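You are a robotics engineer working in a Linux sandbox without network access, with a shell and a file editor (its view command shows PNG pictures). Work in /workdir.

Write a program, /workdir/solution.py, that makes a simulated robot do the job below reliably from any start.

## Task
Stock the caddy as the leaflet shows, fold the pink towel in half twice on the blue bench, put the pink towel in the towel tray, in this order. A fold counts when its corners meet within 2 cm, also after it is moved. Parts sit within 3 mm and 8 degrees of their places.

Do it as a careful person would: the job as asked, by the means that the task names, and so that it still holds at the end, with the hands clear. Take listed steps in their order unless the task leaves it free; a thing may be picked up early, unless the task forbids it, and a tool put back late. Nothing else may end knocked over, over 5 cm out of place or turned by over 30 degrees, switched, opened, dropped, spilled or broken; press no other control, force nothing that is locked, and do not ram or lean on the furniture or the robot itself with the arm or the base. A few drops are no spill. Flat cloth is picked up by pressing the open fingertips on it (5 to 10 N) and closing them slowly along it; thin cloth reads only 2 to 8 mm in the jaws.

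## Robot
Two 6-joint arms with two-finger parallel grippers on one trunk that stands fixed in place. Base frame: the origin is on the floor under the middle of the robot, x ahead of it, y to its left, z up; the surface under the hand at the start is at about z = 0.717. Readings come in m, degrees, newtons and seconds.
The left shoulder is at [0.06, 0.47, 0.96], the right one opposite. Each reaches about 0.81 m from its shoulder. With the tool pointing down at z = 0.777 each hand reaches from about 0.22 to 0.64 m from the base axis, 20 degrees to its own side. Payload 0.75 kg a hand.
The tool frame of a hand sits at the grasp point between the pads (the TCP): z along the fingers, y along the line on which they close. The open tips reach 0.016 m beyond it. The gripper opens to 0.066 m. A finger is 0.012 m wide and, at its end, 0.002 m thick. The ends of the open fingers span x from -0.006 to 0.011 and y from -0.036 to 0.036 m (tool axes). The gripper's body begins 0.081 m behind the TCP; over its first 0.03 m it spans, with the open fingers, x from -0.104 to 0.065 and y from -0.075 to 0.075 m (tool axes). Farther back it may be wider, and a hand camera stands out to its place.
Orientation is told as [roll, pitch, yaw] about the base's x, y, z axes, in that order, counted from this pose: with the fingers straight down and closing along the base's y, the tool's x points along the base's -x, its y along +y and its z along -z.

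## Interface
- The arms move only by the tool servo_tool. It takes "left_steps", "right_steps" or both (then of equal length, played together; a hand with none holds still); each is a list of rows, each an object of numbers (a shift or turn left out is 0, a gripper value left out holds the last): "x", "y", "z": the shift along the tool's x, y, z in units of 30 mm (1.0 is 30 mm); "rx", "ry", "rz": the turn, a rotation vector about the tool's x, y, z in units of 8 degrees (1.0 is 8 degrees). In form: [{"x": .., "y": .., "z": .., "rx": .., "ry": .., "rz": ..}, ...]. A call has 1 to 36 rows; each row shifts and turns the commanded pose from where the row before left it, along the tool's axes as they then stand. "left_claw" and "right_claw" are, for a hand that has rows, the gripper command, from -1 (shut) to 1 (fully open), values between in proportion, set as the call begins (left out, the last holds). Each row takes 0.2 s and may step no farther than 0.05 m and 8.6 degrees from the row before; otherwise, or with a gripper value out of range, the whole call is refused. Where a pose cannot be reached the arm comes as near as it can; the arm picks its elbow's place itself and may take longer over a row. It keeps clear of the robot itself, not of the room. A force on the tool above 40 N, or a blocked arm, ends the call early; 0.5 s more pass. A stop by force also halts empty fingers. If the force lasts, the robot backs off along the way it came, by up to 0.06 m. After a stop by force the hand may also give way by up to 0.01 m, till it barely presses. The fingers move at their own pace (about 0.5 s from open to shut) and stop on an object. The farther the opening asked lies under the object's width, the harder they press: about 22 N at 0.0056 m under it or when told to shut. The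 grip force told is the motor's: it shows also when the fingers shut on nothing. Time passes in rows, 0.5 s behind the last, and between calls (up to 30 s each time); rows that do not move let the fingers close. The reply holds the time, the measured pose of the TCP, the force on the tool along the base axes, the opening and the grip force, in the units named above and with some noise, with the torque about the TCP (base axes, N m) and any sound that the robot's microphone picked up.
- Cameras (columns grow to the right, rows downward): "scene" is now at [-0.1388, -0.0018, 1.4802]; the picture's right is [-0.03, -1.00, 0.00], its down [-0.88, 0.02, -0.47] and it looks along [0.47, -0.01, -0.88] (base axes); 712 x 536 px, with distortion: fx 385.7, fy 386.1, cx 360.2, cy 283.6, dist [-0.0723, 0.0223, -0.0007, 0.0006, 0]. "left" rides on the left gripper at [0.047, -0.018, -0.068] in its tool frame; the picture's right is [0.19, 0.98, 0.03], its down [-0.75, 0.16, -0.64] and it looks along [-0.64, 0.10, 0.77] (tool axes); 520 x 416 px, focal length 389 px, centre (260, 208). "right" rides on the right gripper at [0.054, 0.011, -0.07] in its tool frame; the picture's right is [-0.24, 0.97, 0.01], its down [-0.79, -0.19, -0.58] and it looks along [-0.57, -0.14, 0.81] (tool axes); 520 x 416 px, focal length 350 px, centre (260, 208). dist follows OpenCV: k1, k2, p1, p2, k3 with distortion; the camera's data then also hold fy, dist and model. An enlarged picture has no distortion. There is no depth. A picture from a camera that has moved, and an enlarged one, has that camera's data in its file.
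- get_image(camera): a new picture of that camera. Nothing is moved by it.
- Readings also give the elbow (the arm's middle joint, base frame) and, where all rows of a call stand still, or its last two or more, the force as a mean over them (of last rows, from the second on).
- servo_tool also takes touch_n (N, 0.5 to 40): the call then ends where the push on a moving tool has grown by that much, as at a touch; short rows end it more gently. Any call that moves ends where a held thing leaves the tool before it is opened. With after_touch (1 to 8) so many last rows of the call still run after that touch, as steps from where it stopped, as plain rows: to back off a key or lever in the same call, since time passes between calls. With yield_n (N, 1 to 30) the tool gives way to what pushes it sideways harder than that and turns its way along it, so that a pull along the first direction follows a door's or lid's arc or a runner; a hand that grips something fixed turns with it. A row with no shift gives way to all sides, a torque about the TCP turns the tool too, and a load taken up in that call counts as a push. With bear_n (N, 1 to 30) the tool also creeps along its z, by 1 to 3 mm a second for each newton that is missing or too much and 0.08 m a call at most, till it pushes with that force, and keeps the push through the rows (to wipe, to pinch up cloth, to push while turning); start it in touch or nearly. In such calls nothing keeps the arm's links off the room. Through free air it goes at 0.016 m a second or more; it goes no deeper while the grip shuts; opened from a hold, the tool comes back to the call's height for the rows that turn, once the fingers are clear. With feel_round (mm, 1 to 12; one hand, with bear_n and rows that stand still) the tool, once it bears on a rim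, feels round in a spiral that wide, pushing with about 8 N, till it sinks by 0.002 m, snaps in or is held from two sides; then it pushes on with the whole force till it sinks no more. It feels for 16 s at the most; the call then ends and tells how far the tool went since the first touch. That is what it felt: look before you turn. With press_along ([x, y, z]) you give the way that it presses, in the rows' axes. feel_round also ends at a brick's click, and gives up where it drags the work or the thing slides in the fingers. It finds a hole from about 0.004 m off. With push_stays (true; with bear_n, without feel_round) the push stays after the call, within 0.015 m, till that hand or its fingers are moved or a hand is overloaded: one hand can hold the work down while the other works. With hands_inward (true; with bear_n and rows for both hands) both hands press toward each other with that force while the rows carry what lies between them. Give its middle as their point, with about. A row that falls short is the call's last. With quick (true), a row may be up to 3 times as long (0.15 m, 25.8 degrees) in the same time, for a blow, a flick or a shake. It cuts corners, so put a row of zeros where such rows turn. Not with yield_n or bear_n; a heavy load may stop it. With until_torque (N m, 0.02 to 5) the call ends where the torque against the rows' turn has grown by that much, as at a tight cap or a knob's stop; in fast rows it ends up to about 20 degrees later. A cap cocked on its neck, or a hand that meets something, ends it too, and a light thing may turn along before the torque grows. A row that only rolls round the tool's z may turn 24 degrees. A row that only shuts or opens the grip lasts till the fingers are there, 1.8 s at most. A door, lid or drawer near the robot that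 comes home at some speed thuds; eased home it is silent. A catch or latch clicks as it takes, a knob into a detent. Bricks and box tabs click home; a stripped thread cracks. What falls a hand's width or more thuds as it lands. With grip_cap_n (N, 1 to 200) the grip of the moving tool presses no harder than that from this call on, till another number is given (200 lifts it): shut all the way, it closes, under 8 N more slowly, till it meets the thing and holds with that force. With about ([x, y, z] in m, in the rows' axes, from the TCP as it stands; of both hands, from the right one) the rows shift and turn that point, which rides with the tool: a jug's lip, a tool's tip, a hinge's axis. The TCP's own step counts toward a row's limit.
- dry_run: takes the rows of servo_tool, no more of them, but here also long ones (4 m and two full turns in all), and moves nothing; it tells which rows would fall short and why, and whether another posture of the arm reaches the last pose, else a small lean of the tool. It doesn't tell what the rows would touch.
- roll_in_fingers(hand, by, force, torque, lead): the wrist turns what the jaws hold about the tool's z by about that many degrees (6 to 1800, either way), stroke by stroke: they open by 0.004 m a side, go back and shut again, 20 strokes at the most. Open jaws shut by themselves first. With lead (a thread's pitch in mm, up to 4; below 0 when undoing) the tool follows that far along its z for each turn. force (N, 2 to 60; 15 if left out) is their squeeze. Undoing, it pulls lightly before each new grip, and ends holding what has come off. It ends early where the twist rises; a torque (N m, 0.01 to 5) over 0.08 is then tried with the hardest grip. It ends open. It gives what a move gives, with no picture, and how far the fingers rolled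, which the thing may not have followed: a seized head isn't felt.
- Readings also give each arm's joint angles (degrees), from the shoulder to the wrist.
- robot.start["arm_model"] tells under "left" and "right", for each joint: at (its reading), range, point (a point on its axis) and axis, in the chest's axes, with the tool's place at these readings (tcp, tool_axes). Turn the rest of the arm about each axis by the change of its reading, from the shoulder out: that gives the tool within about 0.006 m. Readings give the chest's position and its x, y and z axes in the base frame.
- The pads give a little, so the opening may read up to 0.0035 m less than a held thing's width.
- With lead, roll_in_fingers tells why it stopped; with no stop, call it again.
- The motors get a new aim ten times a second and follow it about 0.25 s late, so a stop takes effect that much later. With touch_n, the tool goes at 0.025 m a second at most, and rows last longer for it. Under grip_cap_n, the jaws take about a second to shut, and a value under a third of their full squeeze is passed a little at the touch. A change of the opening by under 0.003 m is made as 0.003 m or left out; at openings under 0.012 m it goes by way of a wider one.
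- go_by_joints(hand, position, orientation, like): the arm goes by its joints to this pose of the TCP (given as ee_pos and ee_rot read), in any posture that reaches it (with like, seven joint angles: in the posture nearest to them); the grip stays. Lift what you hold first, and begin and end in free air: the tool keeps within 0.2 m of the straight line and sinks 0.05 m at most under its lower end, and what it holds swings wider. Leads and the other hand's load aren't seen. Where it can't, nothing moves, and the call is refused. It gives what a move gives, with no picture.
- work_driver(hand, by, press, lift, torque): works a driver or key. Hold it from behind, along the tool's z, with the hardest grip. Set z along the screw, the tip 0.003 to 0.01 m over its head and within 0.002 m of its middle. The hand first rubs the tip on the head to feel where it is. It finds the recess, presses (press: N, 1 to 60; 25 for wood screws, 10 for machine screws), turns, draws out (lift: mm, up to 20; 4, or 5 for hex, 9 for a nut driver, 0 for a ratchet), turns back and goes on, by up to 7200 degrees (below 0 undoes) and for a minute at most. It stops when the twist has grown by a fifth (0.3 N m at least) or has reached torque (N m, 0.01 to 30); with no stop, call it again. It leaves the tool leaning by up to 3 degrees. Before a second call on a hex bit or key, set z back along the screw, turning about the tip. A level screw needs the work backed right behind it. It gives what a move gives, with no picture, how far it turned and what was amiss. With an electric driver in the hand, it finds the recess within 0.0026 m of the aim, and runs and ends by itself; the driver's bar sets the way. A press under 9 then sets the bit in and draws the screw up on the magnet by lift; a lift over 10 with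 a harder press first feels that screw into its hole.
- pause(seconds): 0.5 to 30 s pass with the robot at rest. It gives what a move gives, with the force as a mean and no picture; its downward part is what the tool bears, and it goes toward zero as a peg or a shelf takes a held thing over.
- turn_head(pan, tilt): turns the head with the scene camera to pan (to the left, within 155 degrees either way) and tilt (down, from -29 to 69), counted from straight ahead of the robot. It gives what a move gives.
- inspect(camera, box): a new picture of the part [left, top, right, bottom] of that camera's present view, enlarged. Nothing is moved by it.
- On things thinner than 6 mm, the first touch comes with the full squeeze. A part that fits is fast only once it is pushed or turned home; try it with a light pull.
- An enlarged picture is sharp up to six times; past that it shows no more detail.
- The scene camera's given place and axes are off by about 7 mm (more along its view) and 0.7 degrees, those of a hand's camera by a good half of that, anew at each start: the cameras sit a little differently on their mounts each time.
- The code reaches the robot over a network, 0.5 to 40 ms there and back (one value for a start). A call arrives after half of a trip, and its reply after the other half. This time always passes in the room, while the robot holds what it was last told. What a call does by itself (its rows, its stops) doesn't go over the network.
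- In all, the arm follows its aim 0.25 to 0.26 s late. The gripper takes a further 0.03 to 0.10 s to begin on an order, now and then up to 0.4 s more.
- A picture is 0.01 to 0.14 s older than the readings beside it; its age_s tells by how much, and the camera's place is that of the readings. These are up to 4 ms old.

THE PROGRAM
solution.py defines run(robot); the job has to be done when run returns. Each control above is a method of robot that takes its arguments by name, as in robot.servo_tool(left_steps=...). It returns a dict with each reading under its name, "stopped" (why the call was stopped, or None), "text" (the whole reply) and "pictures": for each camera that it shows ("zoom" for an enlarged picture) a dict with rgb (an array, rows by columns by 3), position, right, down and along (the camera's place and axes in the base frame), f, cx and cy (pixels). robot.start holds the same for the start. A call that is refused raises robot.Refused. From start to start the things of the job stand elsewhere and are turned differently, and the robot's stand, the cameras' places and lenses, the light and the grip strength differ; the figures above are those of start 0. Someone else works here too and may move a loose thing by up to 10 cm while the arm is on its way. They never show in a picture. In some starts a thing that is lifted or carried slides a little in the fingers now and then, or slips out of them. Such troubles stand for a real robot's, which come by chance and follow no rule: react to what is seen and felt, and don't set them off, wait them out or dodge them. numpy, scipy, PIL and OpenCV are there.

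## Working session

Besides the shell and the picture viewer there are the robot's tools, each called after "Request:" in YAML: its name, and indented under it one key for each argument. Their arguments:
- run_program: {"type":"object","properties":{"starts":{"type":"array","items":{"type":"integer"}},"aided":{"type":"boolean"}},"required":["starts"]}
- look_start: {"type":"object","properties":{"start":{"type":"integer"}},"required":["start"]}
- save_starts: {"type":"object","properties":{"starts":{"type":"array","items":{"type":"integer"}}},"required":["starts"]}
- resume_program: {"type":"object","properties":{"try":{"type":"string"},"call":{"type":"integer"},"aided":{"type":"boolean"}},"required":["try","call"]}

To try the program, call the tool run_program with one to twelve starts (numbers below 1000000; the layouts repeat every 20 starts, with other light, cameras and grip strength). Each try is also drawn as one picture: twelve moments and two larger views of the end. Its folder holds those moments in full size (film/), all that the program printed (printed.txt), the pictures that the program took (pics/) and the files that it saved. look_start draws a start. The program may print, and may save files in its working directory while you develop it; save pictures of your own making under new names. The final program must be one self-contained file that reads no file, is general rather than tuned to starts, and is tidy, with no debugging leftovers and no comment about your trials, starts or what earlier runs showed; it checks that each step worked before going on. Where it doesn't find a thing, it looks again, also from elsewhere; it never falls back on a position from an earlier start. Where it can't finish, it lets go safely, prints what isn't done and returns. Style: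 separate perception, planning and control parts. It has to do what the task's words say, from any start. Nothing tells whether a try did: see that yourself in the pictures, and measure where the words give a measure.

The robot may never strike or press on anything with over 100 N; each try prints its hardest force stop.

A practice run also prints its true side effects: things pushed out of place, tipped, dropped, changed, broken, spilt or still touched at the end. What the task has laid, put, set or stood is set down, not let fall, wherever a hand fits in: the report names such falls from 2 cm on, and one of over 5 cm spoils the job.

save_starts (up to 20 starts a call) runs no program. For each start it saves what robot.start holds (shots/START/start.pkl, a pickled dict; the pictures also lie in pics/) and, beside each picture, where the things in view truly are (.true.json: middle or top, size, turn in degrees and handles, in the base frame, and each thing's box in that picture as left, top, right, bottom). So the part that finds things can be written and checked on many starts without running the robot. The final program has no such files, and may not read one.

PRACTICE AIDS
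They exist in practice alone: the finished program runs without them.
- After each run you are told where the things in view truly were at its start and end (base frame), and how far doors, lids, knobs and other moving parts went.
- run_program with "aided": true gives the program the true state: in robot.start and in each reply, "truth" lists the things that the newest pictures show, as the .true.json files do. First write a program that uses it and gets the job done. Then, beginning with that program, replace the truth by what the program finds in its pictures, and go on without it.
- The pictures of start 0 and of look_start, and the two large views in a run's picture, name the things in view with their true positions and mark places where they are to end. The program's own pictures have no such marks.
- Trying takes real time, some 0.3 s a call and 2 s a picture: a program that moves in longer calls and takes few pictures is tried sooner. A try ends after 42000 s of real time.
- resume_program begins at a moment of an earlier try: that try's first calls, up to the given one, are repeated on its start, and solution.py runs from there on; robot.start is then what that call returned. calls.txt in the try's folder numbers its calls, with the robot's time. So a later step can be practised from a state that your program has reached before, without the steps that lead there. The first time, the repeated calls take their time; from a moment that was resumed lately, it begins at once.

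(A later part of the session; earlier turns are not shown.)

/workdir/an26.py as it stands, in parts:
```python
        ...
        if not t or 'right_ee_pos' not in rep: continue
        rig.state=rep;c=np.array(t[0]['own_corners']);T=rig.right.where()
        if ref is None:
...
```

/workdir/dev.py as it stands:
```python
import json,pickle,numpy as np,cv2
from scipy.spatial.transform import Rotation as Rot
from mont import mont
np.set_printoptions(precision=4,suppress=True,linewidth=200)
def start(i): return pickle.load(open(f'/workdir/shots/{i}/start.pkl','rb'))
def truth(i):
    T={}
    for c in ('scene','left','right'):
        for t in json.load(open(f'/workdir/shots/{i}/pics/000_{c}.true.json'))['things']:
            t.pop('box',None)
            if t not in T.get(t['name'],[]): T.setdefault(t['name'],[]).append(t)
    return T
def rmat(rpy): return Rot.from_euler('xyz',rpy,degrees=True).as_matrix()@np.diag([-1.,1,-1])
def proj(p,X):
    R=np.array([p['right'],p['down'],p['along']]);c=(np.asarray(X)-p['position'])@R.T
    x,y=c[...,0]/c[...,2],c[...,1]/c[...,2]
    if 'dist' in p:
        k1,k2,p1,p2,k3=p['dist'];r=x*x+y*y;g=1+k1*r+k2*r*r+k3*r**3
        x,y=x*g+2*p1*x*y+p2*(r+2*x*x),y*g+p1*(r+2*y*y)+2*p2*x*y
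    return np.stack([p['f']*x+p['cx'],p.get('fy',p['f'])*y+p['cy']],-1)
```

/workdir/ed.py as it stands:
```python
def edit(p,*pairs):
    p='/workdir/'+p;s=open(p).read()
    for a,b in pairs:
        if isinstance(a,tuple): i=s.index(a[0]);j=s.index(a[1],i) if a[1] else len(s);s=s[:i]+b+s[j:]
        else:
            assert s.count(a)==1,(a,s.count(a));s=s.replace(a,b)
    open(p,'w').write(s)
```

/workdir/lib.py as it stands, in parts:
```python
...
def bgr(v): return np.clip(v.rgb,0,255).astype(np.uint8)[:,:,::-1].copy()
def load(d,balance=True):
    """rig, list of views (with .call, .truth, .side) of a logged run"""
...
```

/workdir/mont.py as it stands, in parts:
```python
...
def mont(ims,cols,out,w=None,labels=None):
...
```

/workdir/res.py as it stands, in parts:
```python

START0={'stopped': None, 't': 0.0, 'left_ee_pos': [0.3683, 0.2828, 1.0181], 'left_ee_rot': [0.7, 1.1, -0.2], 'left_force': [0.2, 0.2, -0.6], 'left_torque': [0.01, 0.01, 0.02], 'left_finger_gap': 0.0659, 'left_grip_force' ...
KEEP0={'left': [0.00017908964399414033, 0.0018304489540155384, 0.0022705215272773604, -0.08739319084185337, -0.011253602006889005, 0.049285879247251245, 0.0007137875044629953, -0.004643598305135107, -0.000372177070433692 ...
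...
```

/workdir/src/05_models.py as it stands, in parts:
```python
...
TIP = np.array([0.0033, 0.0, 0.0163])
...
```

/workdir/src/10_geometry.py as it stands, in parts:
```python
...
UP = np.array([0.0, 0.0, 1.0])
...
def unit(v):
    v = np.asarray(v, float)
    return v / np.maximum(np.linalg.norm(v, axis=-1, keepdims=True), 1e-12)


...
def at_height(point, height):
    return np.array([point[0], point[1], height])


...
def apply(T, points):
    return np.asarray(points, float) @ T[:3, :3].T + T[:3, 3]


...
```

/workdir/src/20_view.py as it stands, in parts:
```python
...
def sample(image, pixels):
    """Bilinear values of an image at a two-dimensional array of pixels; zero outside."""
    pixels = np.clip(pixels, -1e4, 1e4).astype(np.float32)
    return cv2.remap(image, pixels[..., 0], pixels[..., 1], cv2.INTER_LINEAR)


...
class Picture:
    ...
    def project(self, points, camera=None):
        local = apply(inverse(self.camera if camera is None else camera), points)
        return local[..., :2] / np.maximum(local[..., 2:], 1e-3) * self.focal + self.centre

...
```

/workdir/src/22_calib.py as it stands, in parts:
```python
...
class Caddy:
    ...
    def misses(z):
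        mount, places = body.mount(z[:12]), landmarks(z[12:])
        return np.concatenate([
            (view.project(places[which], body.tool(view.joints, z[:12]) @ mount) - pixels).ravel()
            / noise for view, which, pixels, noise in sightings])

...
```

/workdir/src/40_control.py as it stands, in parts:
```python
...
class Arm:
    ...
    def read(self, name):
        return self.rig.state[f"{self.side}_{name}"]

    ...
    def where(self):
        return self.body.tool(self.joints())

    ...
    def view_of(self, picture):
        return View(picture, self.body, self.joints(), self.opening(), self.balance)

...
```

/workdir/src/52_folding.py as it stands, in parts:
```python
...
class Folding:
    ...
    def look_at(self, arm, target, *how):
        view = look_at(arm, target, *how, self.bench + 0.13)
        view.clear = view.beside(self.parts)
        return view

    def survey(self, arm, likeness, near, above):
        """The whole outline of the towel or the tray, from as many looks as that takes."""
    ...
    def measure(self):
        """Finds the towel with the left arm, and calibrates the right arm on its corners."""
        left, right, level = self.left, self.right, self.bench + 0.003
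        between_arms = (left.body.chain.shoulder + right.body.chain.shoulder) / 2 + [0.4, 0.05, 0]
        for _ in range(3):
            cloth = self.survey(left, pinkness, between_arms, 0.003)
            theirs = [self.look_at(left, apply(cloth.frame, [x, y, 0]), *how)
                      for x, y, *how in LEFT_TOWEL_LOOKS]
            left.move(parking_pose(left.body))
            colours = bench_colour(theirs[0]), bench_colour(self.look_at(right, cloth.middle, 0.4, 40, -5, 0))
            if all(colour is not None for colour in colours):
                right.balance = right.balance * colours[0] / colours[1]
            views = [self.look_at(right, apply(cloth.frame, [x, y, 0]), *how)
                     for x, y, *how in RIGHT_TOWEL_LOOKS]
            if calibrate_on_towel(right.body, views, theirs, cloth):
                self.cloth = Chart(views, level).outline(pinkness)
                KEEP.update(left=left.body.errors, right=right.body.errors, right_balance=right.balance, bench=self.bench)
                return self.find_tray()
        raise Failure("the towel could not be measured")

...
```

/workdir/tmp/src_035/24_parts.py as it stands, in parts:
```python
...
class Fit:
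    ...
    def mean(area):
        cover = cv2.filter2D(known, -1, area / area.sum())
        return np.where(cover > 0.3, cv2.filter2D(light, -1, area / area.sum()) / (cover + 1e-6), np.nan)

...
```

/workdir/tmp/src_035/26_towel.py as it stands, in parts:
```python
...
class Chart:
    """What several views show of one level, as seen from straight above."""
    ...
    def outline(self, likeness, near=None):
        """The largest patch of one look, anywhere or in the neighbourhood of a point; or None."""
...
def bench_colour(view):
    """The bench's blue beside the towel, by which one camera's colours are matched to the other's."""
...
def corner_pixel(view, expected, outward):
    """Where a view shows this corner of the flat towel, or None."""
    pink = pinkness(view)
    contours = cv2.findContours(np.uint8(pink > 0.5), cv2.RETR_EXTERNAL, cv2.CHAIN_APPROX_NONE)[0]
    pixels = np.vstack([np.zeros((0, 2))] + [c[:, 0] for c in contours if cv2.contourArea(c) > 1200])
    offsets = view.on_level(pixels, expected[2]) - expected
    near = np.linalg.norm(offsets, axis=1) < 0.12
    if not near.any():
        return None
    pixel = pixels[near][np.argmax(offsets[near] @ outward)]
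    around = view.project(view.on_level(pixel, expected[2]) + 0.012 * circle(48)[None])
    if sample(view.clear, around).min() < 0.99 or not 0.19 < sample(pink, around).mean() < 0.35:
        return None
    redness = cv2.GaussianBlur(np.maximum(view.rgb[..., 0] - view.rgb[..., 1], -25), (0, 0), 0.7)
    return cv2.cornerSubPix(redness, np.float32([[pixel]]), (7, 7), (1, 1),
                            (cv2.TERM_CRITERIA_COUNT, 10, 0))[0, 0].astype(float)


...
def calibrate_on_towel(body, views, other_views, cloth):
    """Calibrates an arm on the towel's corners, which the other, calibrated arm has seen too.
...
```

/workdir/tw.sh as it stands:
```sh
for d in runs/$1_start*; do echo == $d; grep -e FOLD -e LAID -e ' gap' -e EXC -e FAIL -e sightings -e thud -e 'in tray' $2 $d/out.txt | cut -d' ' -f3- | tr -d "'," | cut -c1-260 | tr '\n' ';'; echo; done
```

Request:
run_program:
  starts: [21,22,24,25,27,28,33,35,36,37]
  aided: true

```text
start 21: the program ran to its end; ended at 296 s after 177 calls; force stops 0; side effects: none; picture: runs/043_start21/film.png
truly, at the start (base frame, m): mouthwash beaker middle [0.411, 0.231, 0.757], turned -82.0 degrees; polish tub middle [0.383, 0.372, 0.742], turned -34.0 degrees; brushing timer middle [0.416, 0.326, 0.756], turned 135.0 degrees; microbrush tube middle [0.313, 0.392, 0.753], turned -116.0 degrees; mixing pot middle [0.254, 0.403, 0.739], turned 116.0 degrees; mixing pot middle [0.288, 0.23, 0.739], turned -44.0 degrees; varnish bottle middle [0.352, 0.331, 0.751], turned -75.0 degrees; varnish bottle middle [0.301, 0.285, 0.751], turned -130.0 degrees; floss dispenser middle [0.236, 0.308, 0.744], turned 64.0 degrees; pink towel middle [0.471, -0.013, 0.716], its own corners [[0.296, 0.123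, 0.717], [0.335, -0.177, 0.718], [0.637, -0.144, 0.717], [0.598, 0.157, 0.717]], 100% lying open; blue bench top [0.595, -0.001, 0.714], turned -82.0 degrees; towel tray top [0.499, -0.364, 0.718], turned -90.0 degrees; hygiene set-up board middle [0.405, 0.311, 0.717], turned -82.0 degrees; hygiene caddy middle [0.522, 0.328, 0.733], turned -82.0 degrees; towel tray middle [0.499, -0.364, 0.724], turned -90.0 degrees
truly, at the end (base frame, m): mouthwash beaker middle [0.411, 0.231, 0.757], turned -82.0 degrees; polish tub middle [0.383, 0.372, 0.742], turned -34.0 degrees; brushing timer middle [0.416, 0.326, 0.756], turned 135.0 degrees; microbrush tube middle [0.313, 0.392, 0.753], turned -116.0 degrees; mixing pot middle [0.254, 0.403, 0.739], turned 116.0 degrees; mixing pot middle [0.288, 0.23, 0.739], turned -44.0 degrees; varnish bottle middle [0.352, 0.331, 0.751], turned -75.0 degrees; varnish bottle middle [0.301, 0.285, 0.751], turned -130.0 degrees; floss dispenser middle [0.236, 0.308, 0.744], turned 64.0 degrees; pink towel middle [0.496, -0.365, 0.732], its own corners [[0.572, -0.299, 0.727], [0.575, -0.298, 0.732], [0.571, -0.31, 0.747], [0.569, -0.302, 0.721]], 26% lying open; blue bench top [0.595, -0.001, 0.714], turned -82.0 degrees; towel tray top [0.499, -0.364, 0.718], turned -90.0 degrees; towel tray middle [0.499, -0.364, 0.724], turned -90.0 degrees; hygiene set-up board middle [0.405, 0.311, 0.717], turned -82.0 degrees; hygiene caddy middle [0.522, 0.328, 0.733], turned -82.0 degrees

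start 22: the program ran to its end; ended at 265 s after 151 calls; force stops 0; side effects: none; picture: runs/043_start22/film.png
truly, at the start (base frame, m): mouthwash beaker middle [0.462, 0.17, 0.756], turned -81.0 degrees; polish tub middle [0.42, 0.311, 0.741], turned -125.0 degrees; brushing timer middle [0.359, 0.335, 0.755], turned -26.0 degrees; microbrush tube middle [0.331, 0.2, 0.752], turned 96.0 degrees; mixing pot middle [0.278, 0.26, 0.738], turned 50.0 degrees; mixing pot middle [0.325, 0.125, 0.738], turned -14.0 degrees; varnish bottle middle [0.403, 0.24, 0.75], turned 178.0 degrees; varnish bottle middle [0.442, 0.253, 0.75], turned -169.0 degrees; floss dispenser middle [0.273, 0.335, 0.743], turned 2.0 degrees; pink towel middle [0.527, -0.074, 0.714], its own corners [[0.349, 0.058, 0.714], [0.394, -0.241, 0.715], [0.694, -0.202, 0.714], [0.65, 0.097, 0.714]], 100% lying open; blue bench top [0.651, -0.06, 0.712], turned -81.0 degrees; towel tray top [0.549, -0.36, 0.716], turned -98.0 degrees; hygiene set-up board middle [0.455, 0.248, 0.716], turned -81.0 degrees; hygiene caddy middle [0.573, 0.267, 0.732], turned -81.0 degrees
truly, at the end (base frame, m): mouthwash beaker middle [0.462, 0.17, 0.756], turned -81.0 degrees; polish tub middle [0.42, 0.311, 0.741], turned -125.0 degrees; brushing timer middle [0.359, 0.335, 0.755], turned -26.0 degrees; microbrush tube middle [0.331, 0.2, 0.752], turned 96.0 degrees; mixing pot middle [0.278, 0.26, 0.738], turned 50.0 degrees; mixing pot middle [0.325, 0.125, 0.738], turned -14.0 degrees; varnish bottle middle [0.403, 0.24, 0.75], turned 178.0 degrees; varnish bottle middle [0.442, 0.253, 0.75], turned -169.0 degrees; floss dispenser middle [0.273, 0.335, 0.743], turned 2.0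 degrees; pink towel middle [0.536, -0.361, 0.728], its own corners [[0.595, -0.283, 0.724], [0.602, -0.284, 0.729], [0.605, -0.294, 0.736], [0.597, -0.288, 0.718]], 27% lying open; blue bench top [0.651, -0.06, 0.712], turned -81.0 degrees; towel tray top [0.549, -0.36, 0.716], turned -98.0 degrees; towel tray middle [0.549, -0.36, 0.722], turned -98.0 degrees; hygiene set-up board middle [0.455, 0.248, 0.716], turned -81.0 degrees

start 24: the program ran to its end; ended at 219 s after 129 calls; force stops 0; side effects: none; picture: runs/043_start24/film.png
truly, at the start (base frame, m): mouthwash beaker middle [0.44, 0.184, 0.765], turned -96.0 degrees; polish tub middle [0.46, 0.372, 0.75], turned 46.0 degrees; brushing timer middle [0.395, 0.36, 0.764], turned 150.0 degrees; microbrush tube middle [0.34, 0.351, 0.761], turned 172.0 degrees; mixing pot middle [0.355, 0.394, 0.747], turned -106.0 degrees; mixing pot middle [0.326, 0.201, 0.747], turned -118.0 degrees; varnish bottle middle [0.388, 0.286, 0.759], turned -133.0 degrees; varnish bottle middle [0.374, 0.191, 0.759], turned -96.0 degrees; floss dispenser middle [0.452, 0.304, 0.752], turned 127.0 degrees; pink towel middle [0.442, -0.06, 0.724], its own corners [[0.303, 0.113, 0.724], [0.272, -0.188, 0.725], [0.573, -0.225, 0.724], [0.605, 0.075, 0.724]], 100% lying open; blue bench top [0.566, -0.077, 0.721], turned -96.0 degrees; towel tray top [0.444, -0.396, 0.725], turned -92.0 degrees; hygiene set-up board middle [0.454, 0.271, 0.725], turned -96.0 degrees; hygiene caddy middle [0.559, 0.261, 0.741], turned -96.0 degrees; towel tray middle [0.444, -0.396, 0.731], turned -92.0 degrees
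truly, at the end (base frame, m): mouthwash beaker middle [0.44, 0.184, 0.765], turned -96.0 degrees; polish tub middle [0.46, 0.372, 0.75], turned 46.0 degrees; brushing timer middle [0.395, 0.36, 0.764], turned 150.0 degrees; microbrush tube middle [0.34, 0.351, 0.761], turned 172.0 degrees; mixing pot middle [0.355, 0.394, 0.747], turned -106.0 degrees; mixing pot middle [0.326, 0.201, 0.747], turned -118.0 degrees; varnish bottle middle [0.388, 0.286, 0.759], turned -133.0 degrees; varnish bottle middle [0.374, 0.191, 0.759], turned -96.0 degrees; floss dispenser middle [0.452, 0.304, 0.752], turned 127.0 degrees; pink towel middle [0.442, -0.06, 0.724], its own corners [[0.303, 0.113, 0.724], [0.272, -0.188, 0.725], [0.573, -0.225, 0.724], [0.605, 0.075, 0.724]], 100% lying open; blue bench top [0.566, -0.077, 0.721], turned -96.0 degrees; towel tray top [0.444, -0.396, 0.725], turned -92.0 degrees; towel tray middle [0.444, -0.396, 0.731], turned -92.0 degrees; caddy leaflet middle [0.74, -0.134, 0.849], turned -103.0 degrees; hygiene set-up board middle [0.454, 0.271, 0.725], turned -96.0 degrees
sured")
<run_path>.Failure: the towel could not be measured

start 25: the program ran to its end; ended at 256 s after 150 calls; force stops 0; side effects: none; picture: runs/043_start25/film.png
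truly, at the start (base frame, m): mouthwash beaker middle [0.453, 0.24, 0.76], turned -85.0 degrees; polish tub middle [0.418, 0.412, 0.745], turned -119.0 degrees; brushing timer middle [0.437, 0.32, 0.759], turned 80.0 degrees; microbrush tube middle [0.391, 0.357, 0.756], turned -25.0 degrees; mixing pot middle [0.288, 0.381, 0.742], turned -98.0 degrees; mixing pot middle [0.297, 0.254, 0.742], turned -36.0 degrees; varnish bottle middle [0.339, 0.348, 0.754], turned -135.0 degrees; varnish bottle middle [0.38, 0.234, 0.754], turned -85.0 degrees; floss dispenser middle [0.309, 0.32, 0.747], turned 110.0 degrees; pink towel middle [0.499, -0.012, 0.717], its own corners [[0.331, 0.134, 0.717], [0.353, -0.168, 0.718], [0.656, -0.152, 0.717], [0.635, 0.15, 0.717]], 100% lying open; blue bench top [0.623, -0.007, 0.714], turned -85.0 degrees; towel tray top [0.6, -0.324, 0.718], turned -119.0 degrees; hygiene set-up board middle [0.452, 0.316, 0.719], turned -85.0 degrees; hygiene caddy middle [0.566, 0.325, 0.735], turned -85.0 degrees
truly, at the end (base frame, m): mouthwash beaker middle [0.453, 0.24, 0.76], turned -85.0 degrees; polish tub middle [0.418, 0.412, 0.745], turned -119.0 degrees; brushing timer middle [0.437, 0.32, 0.759], turned 80.0 degrees; microbrush tube middle [0.391, 0.357, 0.756], turned -25.0 degrees; mixing pot middle [0.288, 0.381, 0.742], turned -98.0 degrees; mixing pot middle [0.297, 0.254, 0.742], turned -36.0 degrees; varnish bottle middle [0.339, 0.348, 0.754], turned -135.0 degrees; varnish bottle middle [0.38, 0.234, 0.754], turned -85.0 degrees; floss dispenser middle [0.309, 0.32, 0.747], turned 110.0 degrees; pink towel middle [0.606, -0.327, 0.732], its own corners [[0.584, -0.227, 0.727], [0.59, -0.225, 0.733], [0.6, -0.232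, 0.739], [0.585, -0.232, 0.721]], 27% lying open; blue bench top [0.623, -0.007, 0.714], turned -85.0 degrees; towel tray top [0.6, -0.324, 0.718], turned -119.0 degrees; towel tray middle [0.6, -0.324, 0.724], turned -119.0 degrees; hygiene set-up board middle [0.452, 0.316, 0.719], turned -85.0 degrees; hygiene caddy middle [0.566, 0.325, 0.735], turned -85.0 degrees

start 27: the program ran to its end; ended at 264 s after 149 calls; force stops 0; side effects: none; picture: runs/043_start27/film.png
truly, at the start (base frame, m): mouthwash beaker middle [0.442, 0.254, 0.77], turned -86.0 degrees; polish tub middle [0.337, 0.395, 0.754], turned -143.0 degrees; brushing timer middle [0.446, 0.329, 0.768], turned 151.0 degrees; microbrush tube middle [0.442, 0.458, 0.765], turned 55.0 degrees; mixing pot middle [0.274, 0.42, 0.751], turned 132.0 degrees; mixing pot middle [0.291, 0.243, 0.751], turned 178.0 degrees; varnish bottle middle [0.342, 0.342, 0.763], turned -178.0 degrees; varnish bottle middle [0.372, 0.249, 0.763], turned -86.0 degrees; floss dispenser middle [0.409, 0.392, 0.756], turned -143.0 degrees; pink towel middle [0.484, 0.011, 0.727], its own corners [[0.319, 0.158, 0.727], [0.337, -0.144, 0.728], [0.64, -0.132, 0.727], [0.622, 0.17, 0.727]], 100% lying open; blue bench top [0.608, 0.014, 0.724], turned -86.0 degrees; towel tray top [0.557, -0.295, 0.728], turned -66.0 degrees; hygiene set-up board middle [0.442, 0.339, 0.728], turned -86.0 degrees; hygiene caddy middle [0.552, 0.346, 0.745], turned -86.0 degrees
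truly, at the end (base frame, m): mouthwash beaker middle [0.442, 0.254, 0.77], turned -86.0 degrees; polish tub middle [0.337, 0.395, 0.754], turned -143.0 degrees; brushing timer middle [0.446, 0.329, 0.768], turned 151.0 degrees; microbrush tube middle [0.442, 0.458, 0.765], turned 55.0 degrees; mixing pot middle [0.274, 0.42, 0.751], turned 132.0 degrees; mixing pot middle [0.291, 0.243, 0.751], turned 178.0 degrees; varnish bottle middle [0.342, 0.342, 0.763], turned -178.0 degrees; varnish bottle middle [0.372, 0.249, 0.763], turned -86.0 degrees; floss dispenser middle [0.409, 0.392, 0.756], turned -143.0 degrees; pink towel middle [0.554, -0.299, 0.74], its own corners [[0.591, -0.204, 0.737], [0.588, -0.204, 0.742], [0.596, -0.216, 0.748], [0.588, -0.209, 0.731]], 27% lying open; blue bench top [0.608, 0.014, 0.724], turned -86.0 degrees; towel tray top [0.557, -0.295, 0.728], turned -66.0 degrees; towel tray middle [0.557, -0.295, 0.734], turned -66.0 degrees; hygiene set-up board middle [0.442, 0.339, 0.728], turned -86.0 degrees; hygiene caddy middle [0.552, 0.346, 0.745], turned -86.0 degrees

start 28: the program ran to its end; ended at 258 s after 147 calls; force stops 0; side effects: none; picture: runs/043_start28/film.png
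truly, at the start (base frame, m): mouthwash beaker middle [0.414, 0.343, 0.756], turned -89.0 degrees; polish tub middle [0.393, 0.482, 0.74], turned -176.0 degrees; brushing timer middle [0.433, 0.423, 0.755], turned 143.0 degrees; microbrush tube middle [0.342, 0.536, 0.752], turned -31.0 degrees; mixing pot middle [0.425, 0.545, 0.737], turned 36.0 degrees; mixing pot middle [0.304, 0.323, 0.737], turned -127.0 degrees; varnish bottle middle [0.317, 0.452, 0.75], turned -98.0 degrees; varnish bottle middle [0.348, 0.342, 0.75], turned -89.0 degrees; floss dispenser middle [0.268, 0.402, 0.743], turned -108.0 degrees; pink towel middle [0.444, 0.097, 0.713], its own corners [[0.286, 0.253, 0.713], [0.289, -0.05, 0.714], [0.593, -0.052, 0.713], [0.59, 0.25, 0.713]], 100% lying open; blue bench top [0.568, 0.095, 0.71], turned -89.0 degrees; towel tray top [0.557, -0.224, 0.714], turned -74.0 degrees; hygiene set-up board middle [0.417, 0.427, 0.714], turned -89.0 degrees; hygiene caddy middle [0.521, 0.429, 0.731], turned -89.0 degrees; towel tray middle [0.557, -0.224, 0.721], turned -74.0 degrees
truly, at the end (base frame, m): mouthwash beaker middle [0.414, 0.343, 0.756], turned -89.0 degrees; polish tub middle [0.393, 0.482, 0.74], turned -176.0 degrees; brushing timer middle [0.433, 0.423, 0.755], turned 143.0 degrees; microbrush tube middle [0.342, 0.536, 0.752], turned -31.0 degrees; mixing pot middle [0.425, 0.545, 0.737], turned 36.0 degrees; mixing pot middle [0.304, 0.323, 0.737], turned -127.0 degrees; varnish bottle middle [0.317, 0.452, 0.75], turned -98.0 degrees; varnish bottle middle [0.348, 0.342, 0.75], turned -89.0 degrees; floss dispenser middle [0.268, 0.402, 0.743], turned -108.0 degrees; pink towel middle [0.542, -0.225, 0.726], its own corners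 [[0.585, -0.136, 0.723], [0.582, -0.134, 0.729], [0.588, -0.145, 0.735], [0.586, -0.139, 0.717]], 27% lying open; blue bench top [0.568, 0.095, 0.71], turned -89.0 degrees; towel tray top [0.557, -0.224, 0.714], turned -74.0 degrees; towel tray middle [0.557, -0.224, 0.721], turned -74.0 degrees; hygiene set-up board middle [0.417, 0.427, 0.714], turned -89.0 degrees; hygiene caddy middle [0.521, 0.429, 0.731], turned -89.0 degrees

start 33: the program ran to its end; ended at 256 s after 149 calls; force stops 0; side effects: none; picture: runs/043_start33/film.png
truly, at the start (base frame, m): mouthwash beaker middle [0.448, 0.167, 0.77], turned -85.0 degrees; polish tub middle [0.419, 0.34, 0.754], turned 130.0 degrees; brushing timer middle [0.338, 0.342, 0.769], turned -54.0 degrees; microbrush tube middle [0.355, 0.301, 0.766], turned -30.0 degrees; mixing pot middle [0.294, 0.335, 0.751], turned -23.0 degrees; mixing pot middle [0.306, 0.175, 0.751], turned -157.0 degrees; varnish bottle middle [0.356, 0.257, 0.764], turned -39.0 degrees; varnish bottle middle [0.425, 0.247, 0.764], turned -85.0 degrees; floss dispenser middle [0.317, 0.215, 0.756], turned 147.0 degrees; pink towel middle [0.496, -0.073, 0.726], its own corners [[0.327, 0.07, 0.726], [0.352, -0.231, 0.728], [0.655, -0.212, 0.726], [0.63, 0.09, 0.726]], 100% lying open; blue bench top [0.62, -0.067, 0.723], turned -85.0 degrees; towel tray top [0.487, -0.42, 0.727], turned -86.0 degrees; hygiene set-up board middle [0.445, 0.253, 0.728], turned -85.0 degrees; hygiene caddy middle [0.553, 0.263, 0.745], turned -85.0 degrees
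truly, at the end (base frame, m): mouthwash beaker middle [0.448, 0.167, 0.77], turned -85.0 degrees; polish tub middle [0.419, 0.34, 0.754], turned 130.0 degrees; brushing timer middle [0.338, 0.342, 0.769], turned -54.0 degrees; microbrush tube middle [0.355, 0.301, 0.766], turned -30.0 degrees; mixing pot middle [0.294, 0.335, 0.751], turned -23.0 degrees; mixing pot middle [0.306, 0.175, 0.751], turned -157.0 degrees; varnish bottle middle [0.356, 0.257, 0.764], turned -39.0 degrees; varnish bottle middle [0.425, 0.247, 0.764], turned -85.0 degrees; floss dispenser middle [0.317, 0.215, 0.756], turned 147.0 degrees; pink towel middle [0.49, -0.416, 0.74], its own corners [[0.557, -0.343, 0.736], [0.566, -0.35, 0.741], [0.564, -0.356, 0.748], [0.56, -0.351, 0.73]], 26% lying open; blue bench top [0.62, -0.067, 0.723], turned -85.0 degrees; towel tray top [0.487, -0.42, 0.727], turned -86.0 degrees; towel tray middle [0.487, -0.42, 0.734], turned -86.0 degrees; hygiene set-up board middle [0.445, 0.253, 0.728], turned -85.0 degrees

start 35: the program ran to its end; ended at 261 s after 152 calls; force stops 0; side effects: none; picture: runs/043_start35/film.png
truly, at the start (base frame, m): mouthwash beaker middle [0.478, 0.239, 0.766], turned -93.0 degrees; polish tub middle [0.447, 0.402, 0.752], turned 108.0 degrees; brushing timer middle [0.502, 0.309, 0.765], turned -172.0 degrees; microbrush tube middle [0.514, 0.362, 0.762], turned -27.0 degrees; mixing pot middle [0.367, 0.376, 0.749], turned 179.0 degrees; mixing pot middle [0.341, 0.258, 0.749], turned -159.0 degrees; varnish bottle middle [0.407, 0.331, 0.76], turned -87.0 degrees; varnish bottle middle [0.343, 0.442, 0.76], turned -34.0 degrees; floss dispenser middle [0.341, 0.346, 0.753],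 turned -48.0 degrees; pink towel middle [0.491, -0.01, 0.726], its own corners [[0.344, 0.156, 0.726], [0.326, -0.145, 0.727], [0.629, -0.17, 0.726], [0.647, 0.132, 0.726]], 100% lying open; blue bench top [0.615, -0.021, 0.723], turned -93.0 degrees; towel tray top [0.498, -0.347, 0.727], turned -84.0 degrees; hygiene set-up board middle [0.487, 0.321, 0.727], turned -93.0 degrees; hygiene caddy middle [0.593, 0.315, 0.743], turned -93.0 degrees; towel tray middle [0.498, -0.347, 0.734], turned -84.0 degrees
truly, at the end (base frame, m): mouthwash beaker middle [0.478, 0.239, 0.766], turned -93.0 degrees; polish tub middle [0.447, 0.402, 0.752], turned 108.0 degrees; brushing timer middle [0.502, 0.309, 0.765], turned -172.0 degrees; microbrush tube middle [0.514, 0.362, 0.762], turned -27.0 degrees; mixing pot middle [0.367, 0.376, 0.749], turned 179.0 degrees; mixing pot middle [0.341, 0.258, 0.749], turned -159.0 degrees; varnish bottle middle [0.407, 0.331, 0.76], turned -87.0 degrees; varnish bottle middle [0.343, 0.442, 0.76], turned -34.0 degrees; floss dispenser middle [0.341, 0.346, 0.753], turned -48.0 degrees; pink towel middle [0.495, -0.353, 0.739], its own corners [[0.558, -0.274, 0.736], [0.557, -0.275, 0.742], [0.557, -0.286, 0.748], [0.557, -0.279, 0.73]], 27% lying open; blue bench top [0.615, -0.021, 0.723], turned -93.0 degrees; towel tray top [0.498, -0.347, 0.727], turned -84.0 degrees; towel tray middle [0.498, -0.347, 0.734], turned -84.0 degrees; hygiene set-up board middle [0.487, 0.321, 0.727], turned -93.0 degrees

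start 36: the program ran to its end; ended at 306 s after 180 calls; force stops 0; side effects: none; picture: runs/043_start36/film.png
truly, at the start (base frame, m): mouthwash beaker middle [0.447, 0.243, 0.767], turned -92.0 degrees; polish tub middle [0.456, 0.429, 0.751], turned -87.0 degrees; brushing timer middle [0.401, 0.336, 0.765], turned 27.0 degrees; microbrush tube middle [0.4, 0.417, 0.762], turned -144.0 degrees; mixing pot middle [0.308, 0.429, 0.748], turned 29.0 degrees; mixing pot middle [0.318, 0.263, 0.748], turned -139.0 degrees; varnish bottle middle [0.354, 0.423, 0.76], turned -133.0 degrees; varnish bottle middle [0.356, 0.37, 0.76], turned 160.0 degrees; floss dispenser middle [0.303, 0.337, 0.753], turned 98.0 degrees; pink towel middle [0.463, -0.003, 0.725], its own corners [[0.314, 0.162, 0.725], [0.299, -0.14, 0.726], [0.602, -0.161, 0.725], [0.617, 0.141, 0.725]], 100% lying open; blue bench top [0.587, -0.013, 0.722], turned -92.0 degrees; towel tray top [0.434, -0.321, 0.726], turned -132.0 degrees; hygiene set-up board middle [0.456, 0.328, 0.726], turned -92.0 degrees; hygiene caddy middle [0.575, 0.323, 0.742], turned -92.0 degrees
truly, at the end (base frame, m): mouthwash beaker middle [0.447, 0.243, 0.767], turned -92.0 degrees; polish tub middle [0.456, 0.429, 0.751], turned -87.0 degrees; brushing timer middle [0.401, 0.336, 0.765], turned 27.0 degrees; microbrush tube middle [0.4, 0.417, 0.762], turned -144.0 degrees; mixing pot middle [0.308, 0.429, 0.748], turned 29.0 degrees; mixing pot middle [0.318, 0.263, 0.748], turned -139.0 degrees; varnish bottle middle [0.354, 0.423, 0.76], turned -133.0 degrees; varnish bottle middle [0.356, 0.37, 0.76], turned 160.0 degrees; floss dispenser middle [0.303, 0.337, 0.753],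 turned 98.0 degrees; pink towel middle [0.437, -0.312, 0.739], its own corners [[0.441, -0.208, 0.734], [0.444, -0.205, 0.742], [0.46, -0.22, 0.748], [0.445, -0.217, 0.729]], 27% lying open; blue bench top [0.587, -0.013, 0.722], turned -92.0 degrees; towel tray top [0.434, -0.321, 0.726], turned -132.0 degrees; towel tray middle [0.434, -0.321, 0.732], turned -132.0 degrees; hygiene set-up board middle [0.456, 0.328, 0.726], turned -92.0 degrees; caddy leaflet middle [0.743, -0.106, 0.862], turned -93.0 degrees; hygiene caddy middle [0.575, 0.323, 0.742], turned -92.0 degrees

start 37: the program ran to its end; ended at 257 s after 147 calls; force stops 0; side effects: none; picture: runs/043_start37/film.png
truly, at the start (base frame, m): mouthwash beaker middle [0.453, 0.275, 0.764], turned -91.0 degrees; polish tub middle [0.444, 0.45, 0.749], turned -71.0 degrees; brushing timer middle [0.454, 0.393, 0.763], turned -136.0 degrees; microbrush tube middle [0.331, 0.305, 0.76], turned 155.0 degrees; mixing pot middle [0.299, 0.429, 0.746], turned 151.0 degrees; mixing pot middle [0.314, 0.346, 0.746], turned -38.0 degrees; varnish bottle middle [0.382, 0.392, 0.758], turned 13.0 degrees; varnish bottle middle [0.435, 0.355, 0.758], turned 16.0 degrees; floss dispenser middle [0.318, 0.395, 0.751], turned 21.0 degrees; pink towel middle [0.474, 0.028, 0.723], its own corners [[0.322, 0.189, 0.723], [0.315, -0.113, 0.725], [0.618, -0.126, 0.723], [0.625, 0.176, 0.723]], 100% lying open; blue bench top [0.599, 0.021, 0.72], turned -91.0 degrees; towel tray top [0.511, -0.298, 0.724], turned -105.0 degrees; hygiene set-up board middle [0.459, 0.359, 0.724], turned -91.0 degrees; hygiene caddy middle [0.564, 0.357, 0.74], turned -91.0 degrees; towel tray middle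 [0.511, -0.298, 0.73], turned -105.0 degrees
truly, at the end (base frame, m): mouthwash beaker middle [0.453, 0.275, 0.764], turned -91.0 degrees; polish tub middle [0.444, 0.45, 0.749], turned -71.0 degrees; brushing timer middle [0.454, 0.393, 0.763], turned -136.0 degrees; microbrush tube middle [0.331, 0.305, 0.76], turned 155.0 degrees; mixing pot middle [0.299, 0.429, 0.746], turned 151.0 degrees; mixing pot middle [0.314, 0.346, 0.746], turned -38.0 degrees; varnish bottle middle [0.382, 0.392, 0.758], turned 13.0 degrees; varnish bottle middle [0.435, 0.355, 0.758], turned 16.0 degrees; floss dispenser middle [0.318, 0.395, 0.751], turned 21.0 degrees; pink towel middle [0.511, -0.297, 0.737], its own corners [[0.602, -0.254, 0.732], [0.602, -0.258, 0.738], [0.598, -0.267, 0.744], [0.601, -0.26, 0.727]], 26% lying open; blue bench top [0.599, 0.021, 0.72], turned -91.0 degrees; towel tray top [0.511, -0.298, 0.724], turned -105.0 degrees; towel tray middle [0.511, -0.298, 0.73], turned -105.0 degrees; hygiene set-up board middle [0.459, 0.359, 0.724], turned -91.0 degrees; hygiene caddy middle [0.564, 0.357, 0.74], turned -91.0 degrees; caddy leaflet middle [0.786, -0.072, 0.854], turned -96.0 degrees
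```

```bash
cd /workdir && sed -i "s/-e sightings //" tw.sh; bash tw.sh 043 | cut -c1-330
```

```text
== runs/043_start21
gap [0.0042 0.0042];FOLD1 [[-2 9 15] [6 11 14]];gap [0.0058];FAIL the towel is not in the hand;gap [0.0064];FOLD2 (x [2 5 0] y [6 9 -5] xy 15 3d 25);gap [0.0096];LAID (x [3 6 2] y [3 4 -8] xy 13 3d 27);in tray [-3 -3 -3] -25;
== runs/043_start22
gap [0.0043 0.0043];FOLD1 [[-1 13 10] [5 18 10]];gap [0.0071];FOLD2 (x [0 3 3] y [11 4 -7] xy 19 3d 23);gap [0.0087];LAID (x [-3 4 9] y [5 5 -5] xy 15 3d 21);in tray [-12 -5 -3] -14;
== runs/043_start24
EXC <run_path>.Failure: the towel could not be measured [(measure raise Failure("the towel could not be me)];
== runs/043_start25
gap [0.0041 0.0037];FOLD1 [[-1 9 15] [4 12 12]];gap [0.0065];FOLD2 (x [2 4 4] y [9 6 -7] xy 16 3d 20);gap [0.0095];LAID (x [4 9 7] y [3 -1 -13] xy 17 3d 23);in tray [1 -11 -3] -28;
== runs/043_start27
gap [0.0045 0.0041];FOLD1 [[2 13 5] [5 16 8]];gap [0.0068];FOLD2 (x [3 -2 -2] y [11 10 -5] xy 17 3d 21);gap [0.0093];LAID (x [5 2 5] y [3 5 -10] xy 14 3d 20);in tray [-5 -7 -3] -29;
== runs/043_start28
gap [0.0042 0.0039];FOLD1 [[-1 14 5] [3 12 8]];gap [0.0066];FOLD2 (x [0 -1 -1] y [14 16 0] xy 16 3d 20);gap [0.0093];LAID (x [-1 -3 1] y [3 6 -6] xy 13 3d 19);in tray [-13 -3 -3] -22;
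== runs/043_start33
gap [0.0042 0.0039];FOLD1 [[-3 15 4] [6 22 10]];gap [0.0063];FOLD2 (x [-3 4 1] y [14 4 4] xy 14 3d 20);gap [0.0087];LAID (x [-3 6 4] y [8 1 -5] xy 15 3d 19);in tray [3 0 -3] -30;
== runs/043_start35
gap [0.0046 0.0043];FOLD1 [[-2 13 5] [9 16 7]];gap [0.0066];FOLD2 (x [0 -3 -9] y [12 9 -1] xy 16 3d 21);gap [0.0095];LAID (x [1 0 -1] y [5 4 -7] xy 12 3d 19);in tray [-5 -10 -3] -33;
== runs/043_start36
gap [0.0043 0.0043];FOLD1 [[0 14 13] [1 13 15]];gap [0.0046];FAIL the towel is not in the hand;gap [0.0122];FOLD2 (x [2 5 8] y [12 13 -4] xy 18 3d 23);gap [0.0089];LAID (x [4 8 8] y [9 9 -13] xy 22 3d 26);in tray [9 -1 -3] -11;
== runs/043_start37
gap [0.0044 0.0039];FOLD1 [[-2 13 7] [6 18 10]];gap [0.0069];FOLD2 (x [-3 -2 -5] y [13 7 1] xy 13 3d 19);gap [0.0087];LAID (x [-1 0 -1] y [6 2 -8] xy 14 3d 19);in tray [0 -3 -3] -22;
```

```bash
cd /workdir && grep -v "cand\|seat " runs/043_start24/out.txt | cut -c1-170 | sed -n '1p;4,12p'; python3 - <<'E'
from lib import *
rig,V,caddy,L=load('runs/043_start24');print(rig.left.balance,[(v.call,v.side[0]) for v in V if 26<v.call<64])
vs=[v for v in V if 26<v.call<64];vs=[v for v in vs if v.side=='left'][-5:-1]+[v for v in vs if v.side=='right'][1:5]
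mont([bgr(v)[::-1,::-1].copy() for v in vs],4,'tmp/m.png',420,[str(v.call) for v in vs])
E
```

```text
[16 21s] calib 8 0.3383 [0.0 0.0 -0.2 1.2 1.2 2.9] [1.2 0.3 -7.9 2.7 -7.9 -4.2] 0.9945 [554.5 256.6 754.2]
[26 37s] calib 8 0.5593 [-0.0 0.1 -0.3 1.2 1.3 2.8] [1.1 0.3 -7.9 2.8 -7.3 -4.1] 0.9944 [554.3 256.6 753.4]
[26 37s] BOARD 0 9 []
[34 61s] survey 4 [435, -63, 725] [317, 309] -7.633 0.9255
[61 106s] sightings 12 7
[61 106s] corners 5.59 [-0.5 2.3 1.3 -1.4 -2.3 0.7 4.2 -2.5 -0.9 1.0 3.2 1.0] 1.022
[69 120s] survey 4 [435, -63, 725] [317, 309] -7.633 0.9239
[96 164s] sightings 12 7
[96 164s] corners 5.498 [-0.7 2.4 1.2 -1.7 -2.5 0.7 3.7 -2.8 -1.0 1.2 3.0 1.0] 1.033
[102 175s] survey 3 [434, -63, 725] [317, 309] -7.672 0.9245
[1.0569 1.105  1.2165] [(28, 'l'), (30, 'l'), (32, 'l'), (34, 'l'), (36, 'l'), (38, 'l'), (40, 'l'), (42, 'l'), (45, 'r'), (47, 'r'), (49, 'r'), (51, 'r'), (53, 'r'), (55, 'r'), (57, 'r'), (59, 'r'), (61, 'r'), (63, 'l')]
```

View /workdir/tmp/m.png

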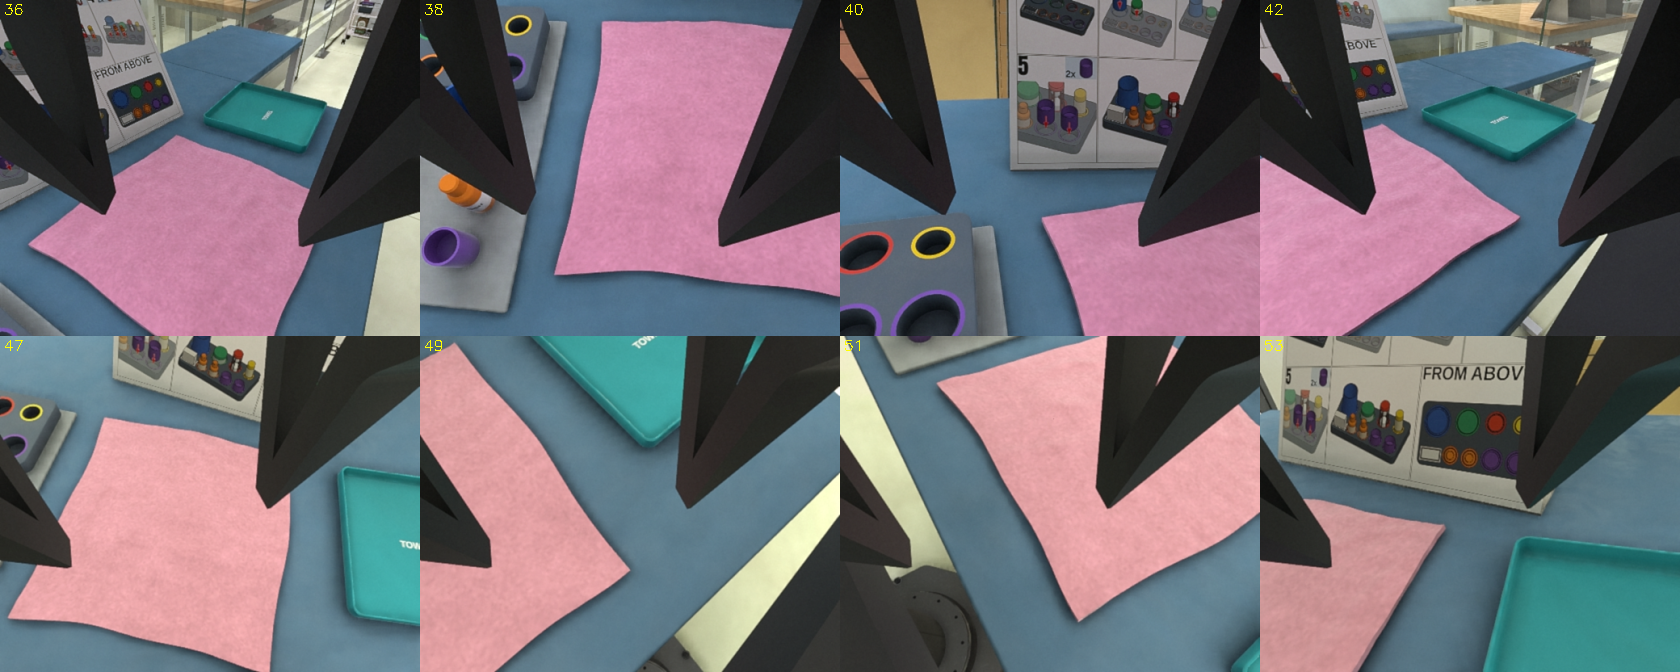

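```bash
cd /workdir && sed -n '/^def calibrate(/,/^def levelled/p' src/22_calib.py | head -48; cat > an27.py <<'E'
import sys;from lib import *
rig,V,caddy,L=load('runs/043_start24')
theirs=[v for v in V if v.call in(36,38,40,42)];cloth=Chart([v for v in V if v.call in(28,30,32,34)],.725).outline(pinkness)
r0=[v for v in V if v.call==45][0];rig.right.balance=bench_colour(theirs[0])/bench_colour(r0);print(rig.right.balance)
views=[]
for c in range(47,62,2):
    rig.state=L['calls'][c-2][2];views.append(rig.right.view_of(L['calls'][c-1][2]['pictures']['right']));views[-1].call=c
import lib
oc=lib.calibrate
def spy(body,views,S,pts,*a):
    z,m=oc(body,views,S,pts,*a);print([(v.call,w,np.round(v.project(pts(z)[w])-p,1).tolist()) for v,w,p,n in S]);return z,m
lib.calibrate=spy
calibrate_on_towel(rig.right.body,views,theirs,cloth)
E
python3 an27.py
```

```text
def calibrate(body, views, sightings, landmarks, spread, further=lambda z: []):
    """Fits an arm's joint offsets and camera mount, together with the landmarks it saw.

    sightings: (view, landmark numbers, pixels, their uncertainty). landmarks(z) gives the
    landmarks' places for unknowns z, which are expected within spread of zero and should keep
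    further(z) small. Returns z and a miss that few exceed, in units of the uncertainty."""
    edges = trace_fingers(views)
    prior = np.r_[JOINT_SPREAD, MOUNT_SPREAD, spread]

    def misses(z):
        mount, places = body.mount(z[:12]), landmarks(z[12:])
        return np.concatenate([
            (view.project(places[which], body.tool(view.joints, z[:12]) @ mount) - pixels).ravel()
            / noise for view, which, pixels, noise in sightings])

    z = np.r_[body.errors, np.zeros(len(spread))]
    for loss in ("soft_l1", "cauchy"):
        z = least_squares(
            lambda z: np.r_[misses(z), finger_misfit(views[0], edges, body.mount(z[:12])) / 0.4,
                            further(z[12:]), z / prior], z, loss=loss, f_scale=3.0, x_scale=prior).x
    body.errors = z[:12]
    for view in views:
        view.place()
    return z[12:], float(np.percentile(np.abs(misses(z)), 85))


def calibrate_on_caddy(body, views, found, guess, parts=()):
    """Calibrates an arm on the caddy and on the parts that stand beside it on the board.

    found pairs views with the pixels of the rings' centres in them."""
    guess = levelled(guess)
    sightings = [(view, np.arange(len(RINGS)), pixels, 0.6) for view, pixels in found]
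    for (number, part), view in product(enumerate(parts), views):
        seen = fit_part(part, [view], standing_freedom(part.kind), without(parts, part))
        if seen.share > 0.6 and seen.agreeing > 40:
            sightings.append((view, [len(RINGS) + number], view.project(seen.part.heart), 0.4))

    def caddy_for(z):
        return Caddy(guess.frame @ pose(z[:3], turn(UP * z[3])), guess.scale * (1 + z[4]))

    def landmarks(z):
        caddy = caddy_for(z)
        hearts = [Part(part.kind, caddy.scale, pose([*(part.foot[:2] + by), caddy.board_height])).heart
                  for part, by in zip(parts, z[5:].reshape(-1, 2))]
        return np.vstack([caddy.point(RING_CENTRES), *hearts])

    z, miss = calibrate(body, views, sightings, landmarks,
                        [0.1, 0.1, 0.05, 0.3, 0.08] + [0.05, 0.05] * len(parts))
[0.7871 0.8445 0.9168]
sightings 12 7
[(47, [2], [[-42.3, -6.7]]), (47, [3], [[0.1, 0.5]]), (49, [1], [[-0.0, -0.6]]), (51, [0], [[-0.1, 0.2]]), (51, [1], [[-0.1, -0.0]]), (53, [2], [[-0.0, 0.3]]), (55, [2], [[0.1, 0.4]]), (55, [3], [[0.0, -0.3]]), (57, [0], [[-0.2, -0.3]]), (59, [0], [[0.4, -0.2]]), (61, [1], [[-0.2, 0.5]]), (61, [2], [[-33.4, -9.6]])]
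corners 5.586500572591818 [-0.6248  2.2759  1.0778  0.0461 -3.7807  0.4795  4.1074 -2.4048 -1.1913  0.7579  1.7908  0.8498] 1.0180963516320471
```

```bash
cd /workdir && cat > /tmp/e.py <<'E'
from ed import edit
edit('src/22_calib.py',("np.percentile(np.abs(misses(z)), 85)","np.percentile(np.abs(misses(z)), 75)"))
edit('src/26_towel.py',("""    if sample(view.clear, around).min() < 0.99 or not 0.19 < sample(pink, around).mean() < 0.35:
""","""    brightness = sample(view.hsv[..., 2], around)
    if (sample(view.clear, around).min() < 0.99 or np.percentile(brightness, 10) < 0.27 * brightness.max()
            or not 0.19 < sample(pink, around).mean() < 0.35):
"""))
edit('src/52_folding.py',("""        for _ in range(3):
            cloth = self.survey(left, pinkness, between_arms, 0.003)
            theirs = [self.look_at(left, apply(cloth.frame, [x, y, 0]), *how)""","""        for aside in (0.0, 0.025, -0.025):
            cloth = self.survey(left, pinkness, between_arms, 0.003)
            theirs = [self.look_at(left, apply(cloth.frame, [x, y + aside, 0]), *how)"""),
("self.look_at(right, apply(cloth.frame, [x, y, 0]), *how)","self.look_at(right, apply(cloth.frame, [x, y + aside, 0]), *how)"))
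E
PYTHONPATH=. python3 /tmp/e.py; python3 an27.py | cut -c1-60; cat > an28.py <<'E'
import sys,re;from lib import *
for r in sys.argv[1:]:
    d='runs/'+r;rig,V,caddy,L=load(d);out=open(d+'/out.txt').read()
    t0=[t for t in L['start']['truth'] if t['name']=='pink towel'][0];c0=np.array(t0['own_corners']);Y=unit((c0[3]-c0[2])*[1,1,0]);M=np.array([np.cross(Y,UP),Y,UP]).T
    o=out[out.index('FOLD1'):out.rindex('FOLD2')]
    for b,gap in re.findall(r'\[(\d+) \d+s\] gap \[(\S+)\]',o):
        b=int(b);ref=None;row=[]
        for i in range(b-6,b):
            name,k,rep=L['calls'][i];t=[t for t in rep.get('truth') or [] if t['name']=='pink towel']
            rig.state=rep;c=np.array(t[0]['own_corners']);T=apply(rig.right.where(),TIP)
            if ref is None: ref=c[2];T0=at_height(T,L['keep']['bench'])
            f=lambda p:'%d,%d'%tuple(np.round(p@M*1e3)[1:])
            if i!=b-5: row.append('t%s F%.0f,%.0f o%s i%s'%(f(T-T0),*(np.array(rep['right_force'])@M)[1:],f(c[2]-ref),f(c[1]-ref)))
        print(r[9:],gap,' | '.join(row))
E
python3 an28.py 043_start{21,22,25,33,36} 042_start{20,23,30,34}
```

```text
[0.7871 0.8445 0.9168]
sightings 10 7
[(47, [3], [[-0.1, 0.2]]), (49, [1], [[0.4, -0.5]]), (51, [0
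corners 0.34131165767762794 [-0.6805  2.1077  0.7601  0.8572
21 0.0058 t0,3 F-3,9 o0,0 i11,14 | t6,3 F-4,9 o-5,2 i5,17 | t12,3 F-4,9 o-3,11 i10,30 | t13,3 F-2,7 o1,1 i11,31 | t17,18 F1,-2 o6,15 i19,49
21 0.0064 t0,1 F0,10 o0,0 i10,13 | t6,2 F-4,14 o-6,0 i3,22 | t10,2 F-4,15 o1,15 i20,41 | t11,2 F-3,13 o2,11 i20,40 | t21,20 F-0,-2 o12,25 i36,59
22 0.0071 t0,2 F-0,11 o0,0 i17,10 | t4,2 F-4,13 o-9,0 i6,13 | t10,2 F0,5 o-6,14 i11,27 | t9,2 F-1,4 o-7,6 i10,27 | t20,21 F-1,-2 o2,25 i20,45
25 0.0065 t0,1 F-3,10 o0,0 i12,12 | t8,1 F-4,11 o-5,0 i7,14 | t13,2 F-4,10 o-3,2 i9,25 | t13,2 F-4,10 o-3,0 i9,25 | t21,20 F0,-2 o2,14 i18,43
33 0.0063 t0,3 F0,9 o0,0 i22,9 | t5,3 F-3,12 o-6,0 i13,14 | t9,4 F-4,13 o-6,0 i15,29 | t10,4 F-3,13 o-3,0 i14,30 | t19,20 F0,-3 o3,17 i22,40
36 0.0046 t0,3 F-0,12 o0,0 i13,15 | t5,3 F-4,12 o12,0 i8,12 | t11,4 F0,5 o7,0 i6,12 | t11,4 F1,5 o-3,0 i5,13 | t19,21 F-0,-2 o-4,0 i8,19
36 0.0122 t0,3 F2,11 o0,0 i10,13 | t5,3 F-5,14 o-9,9 i4,25 | t11,3 F-5,13 o-3,21 i12,39 | t11,3 F-4,13 o-2,22 i13,40 | t19,20 F-0,-2 o6,35 i25,60
20 0.0125 t0,2 F-3,9 o0,0 i10,13 | t9,2 F-5,9 o-4,1 i6,13 | t14,2 F-4,9 o-3,9 i9,24 | t15,2 F-4,9 o1,19 i12,29 | t21,21 F-1,-2 o4,26 i16,40
23 0.0062 t0,2 F1,9 o0,0 i15,10 | t6,2 F-4,13 o-10,0 i6,8 | t10,2 F-4,13 o0,21 i16,31 | t11,2 F-5,13 o-1,18 i18,35 | t20,18 F0,-3 o9,35 i33,53
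30 0.0065 t0,2 F-3,9 o0,0 i8,15 | t9,2 F-5,10 o-6,0 i3,17 | t17,2 F-1,5 o-2,4 i10,25 | t16,2 F1,4 o-1,7 i12,28 | t21,23 F4,-2 o3,27 i22,48
34 0.0058 t0,2 F-2,10 o0,0 i10,13 | t8,2 F-4,9 o-5,0 i7,21 | t11,2 F-1,5 o-4,0 i10,27 | t11,2 F-1,5 o-3,2 i16,34 | t24,26 F3,-2 o7,34 i40,59
34 0.0065 t0,1 F-3,10 o0,0 i6,11 | t11,1 F-5,14 o-4,0 i6,24 | t15,2 F-5,14 o3,19 i26,42 | t15,2 F-5,12 o3,19 i33,47 | t23,18 F-0,-2 o9,30 i43,55
```

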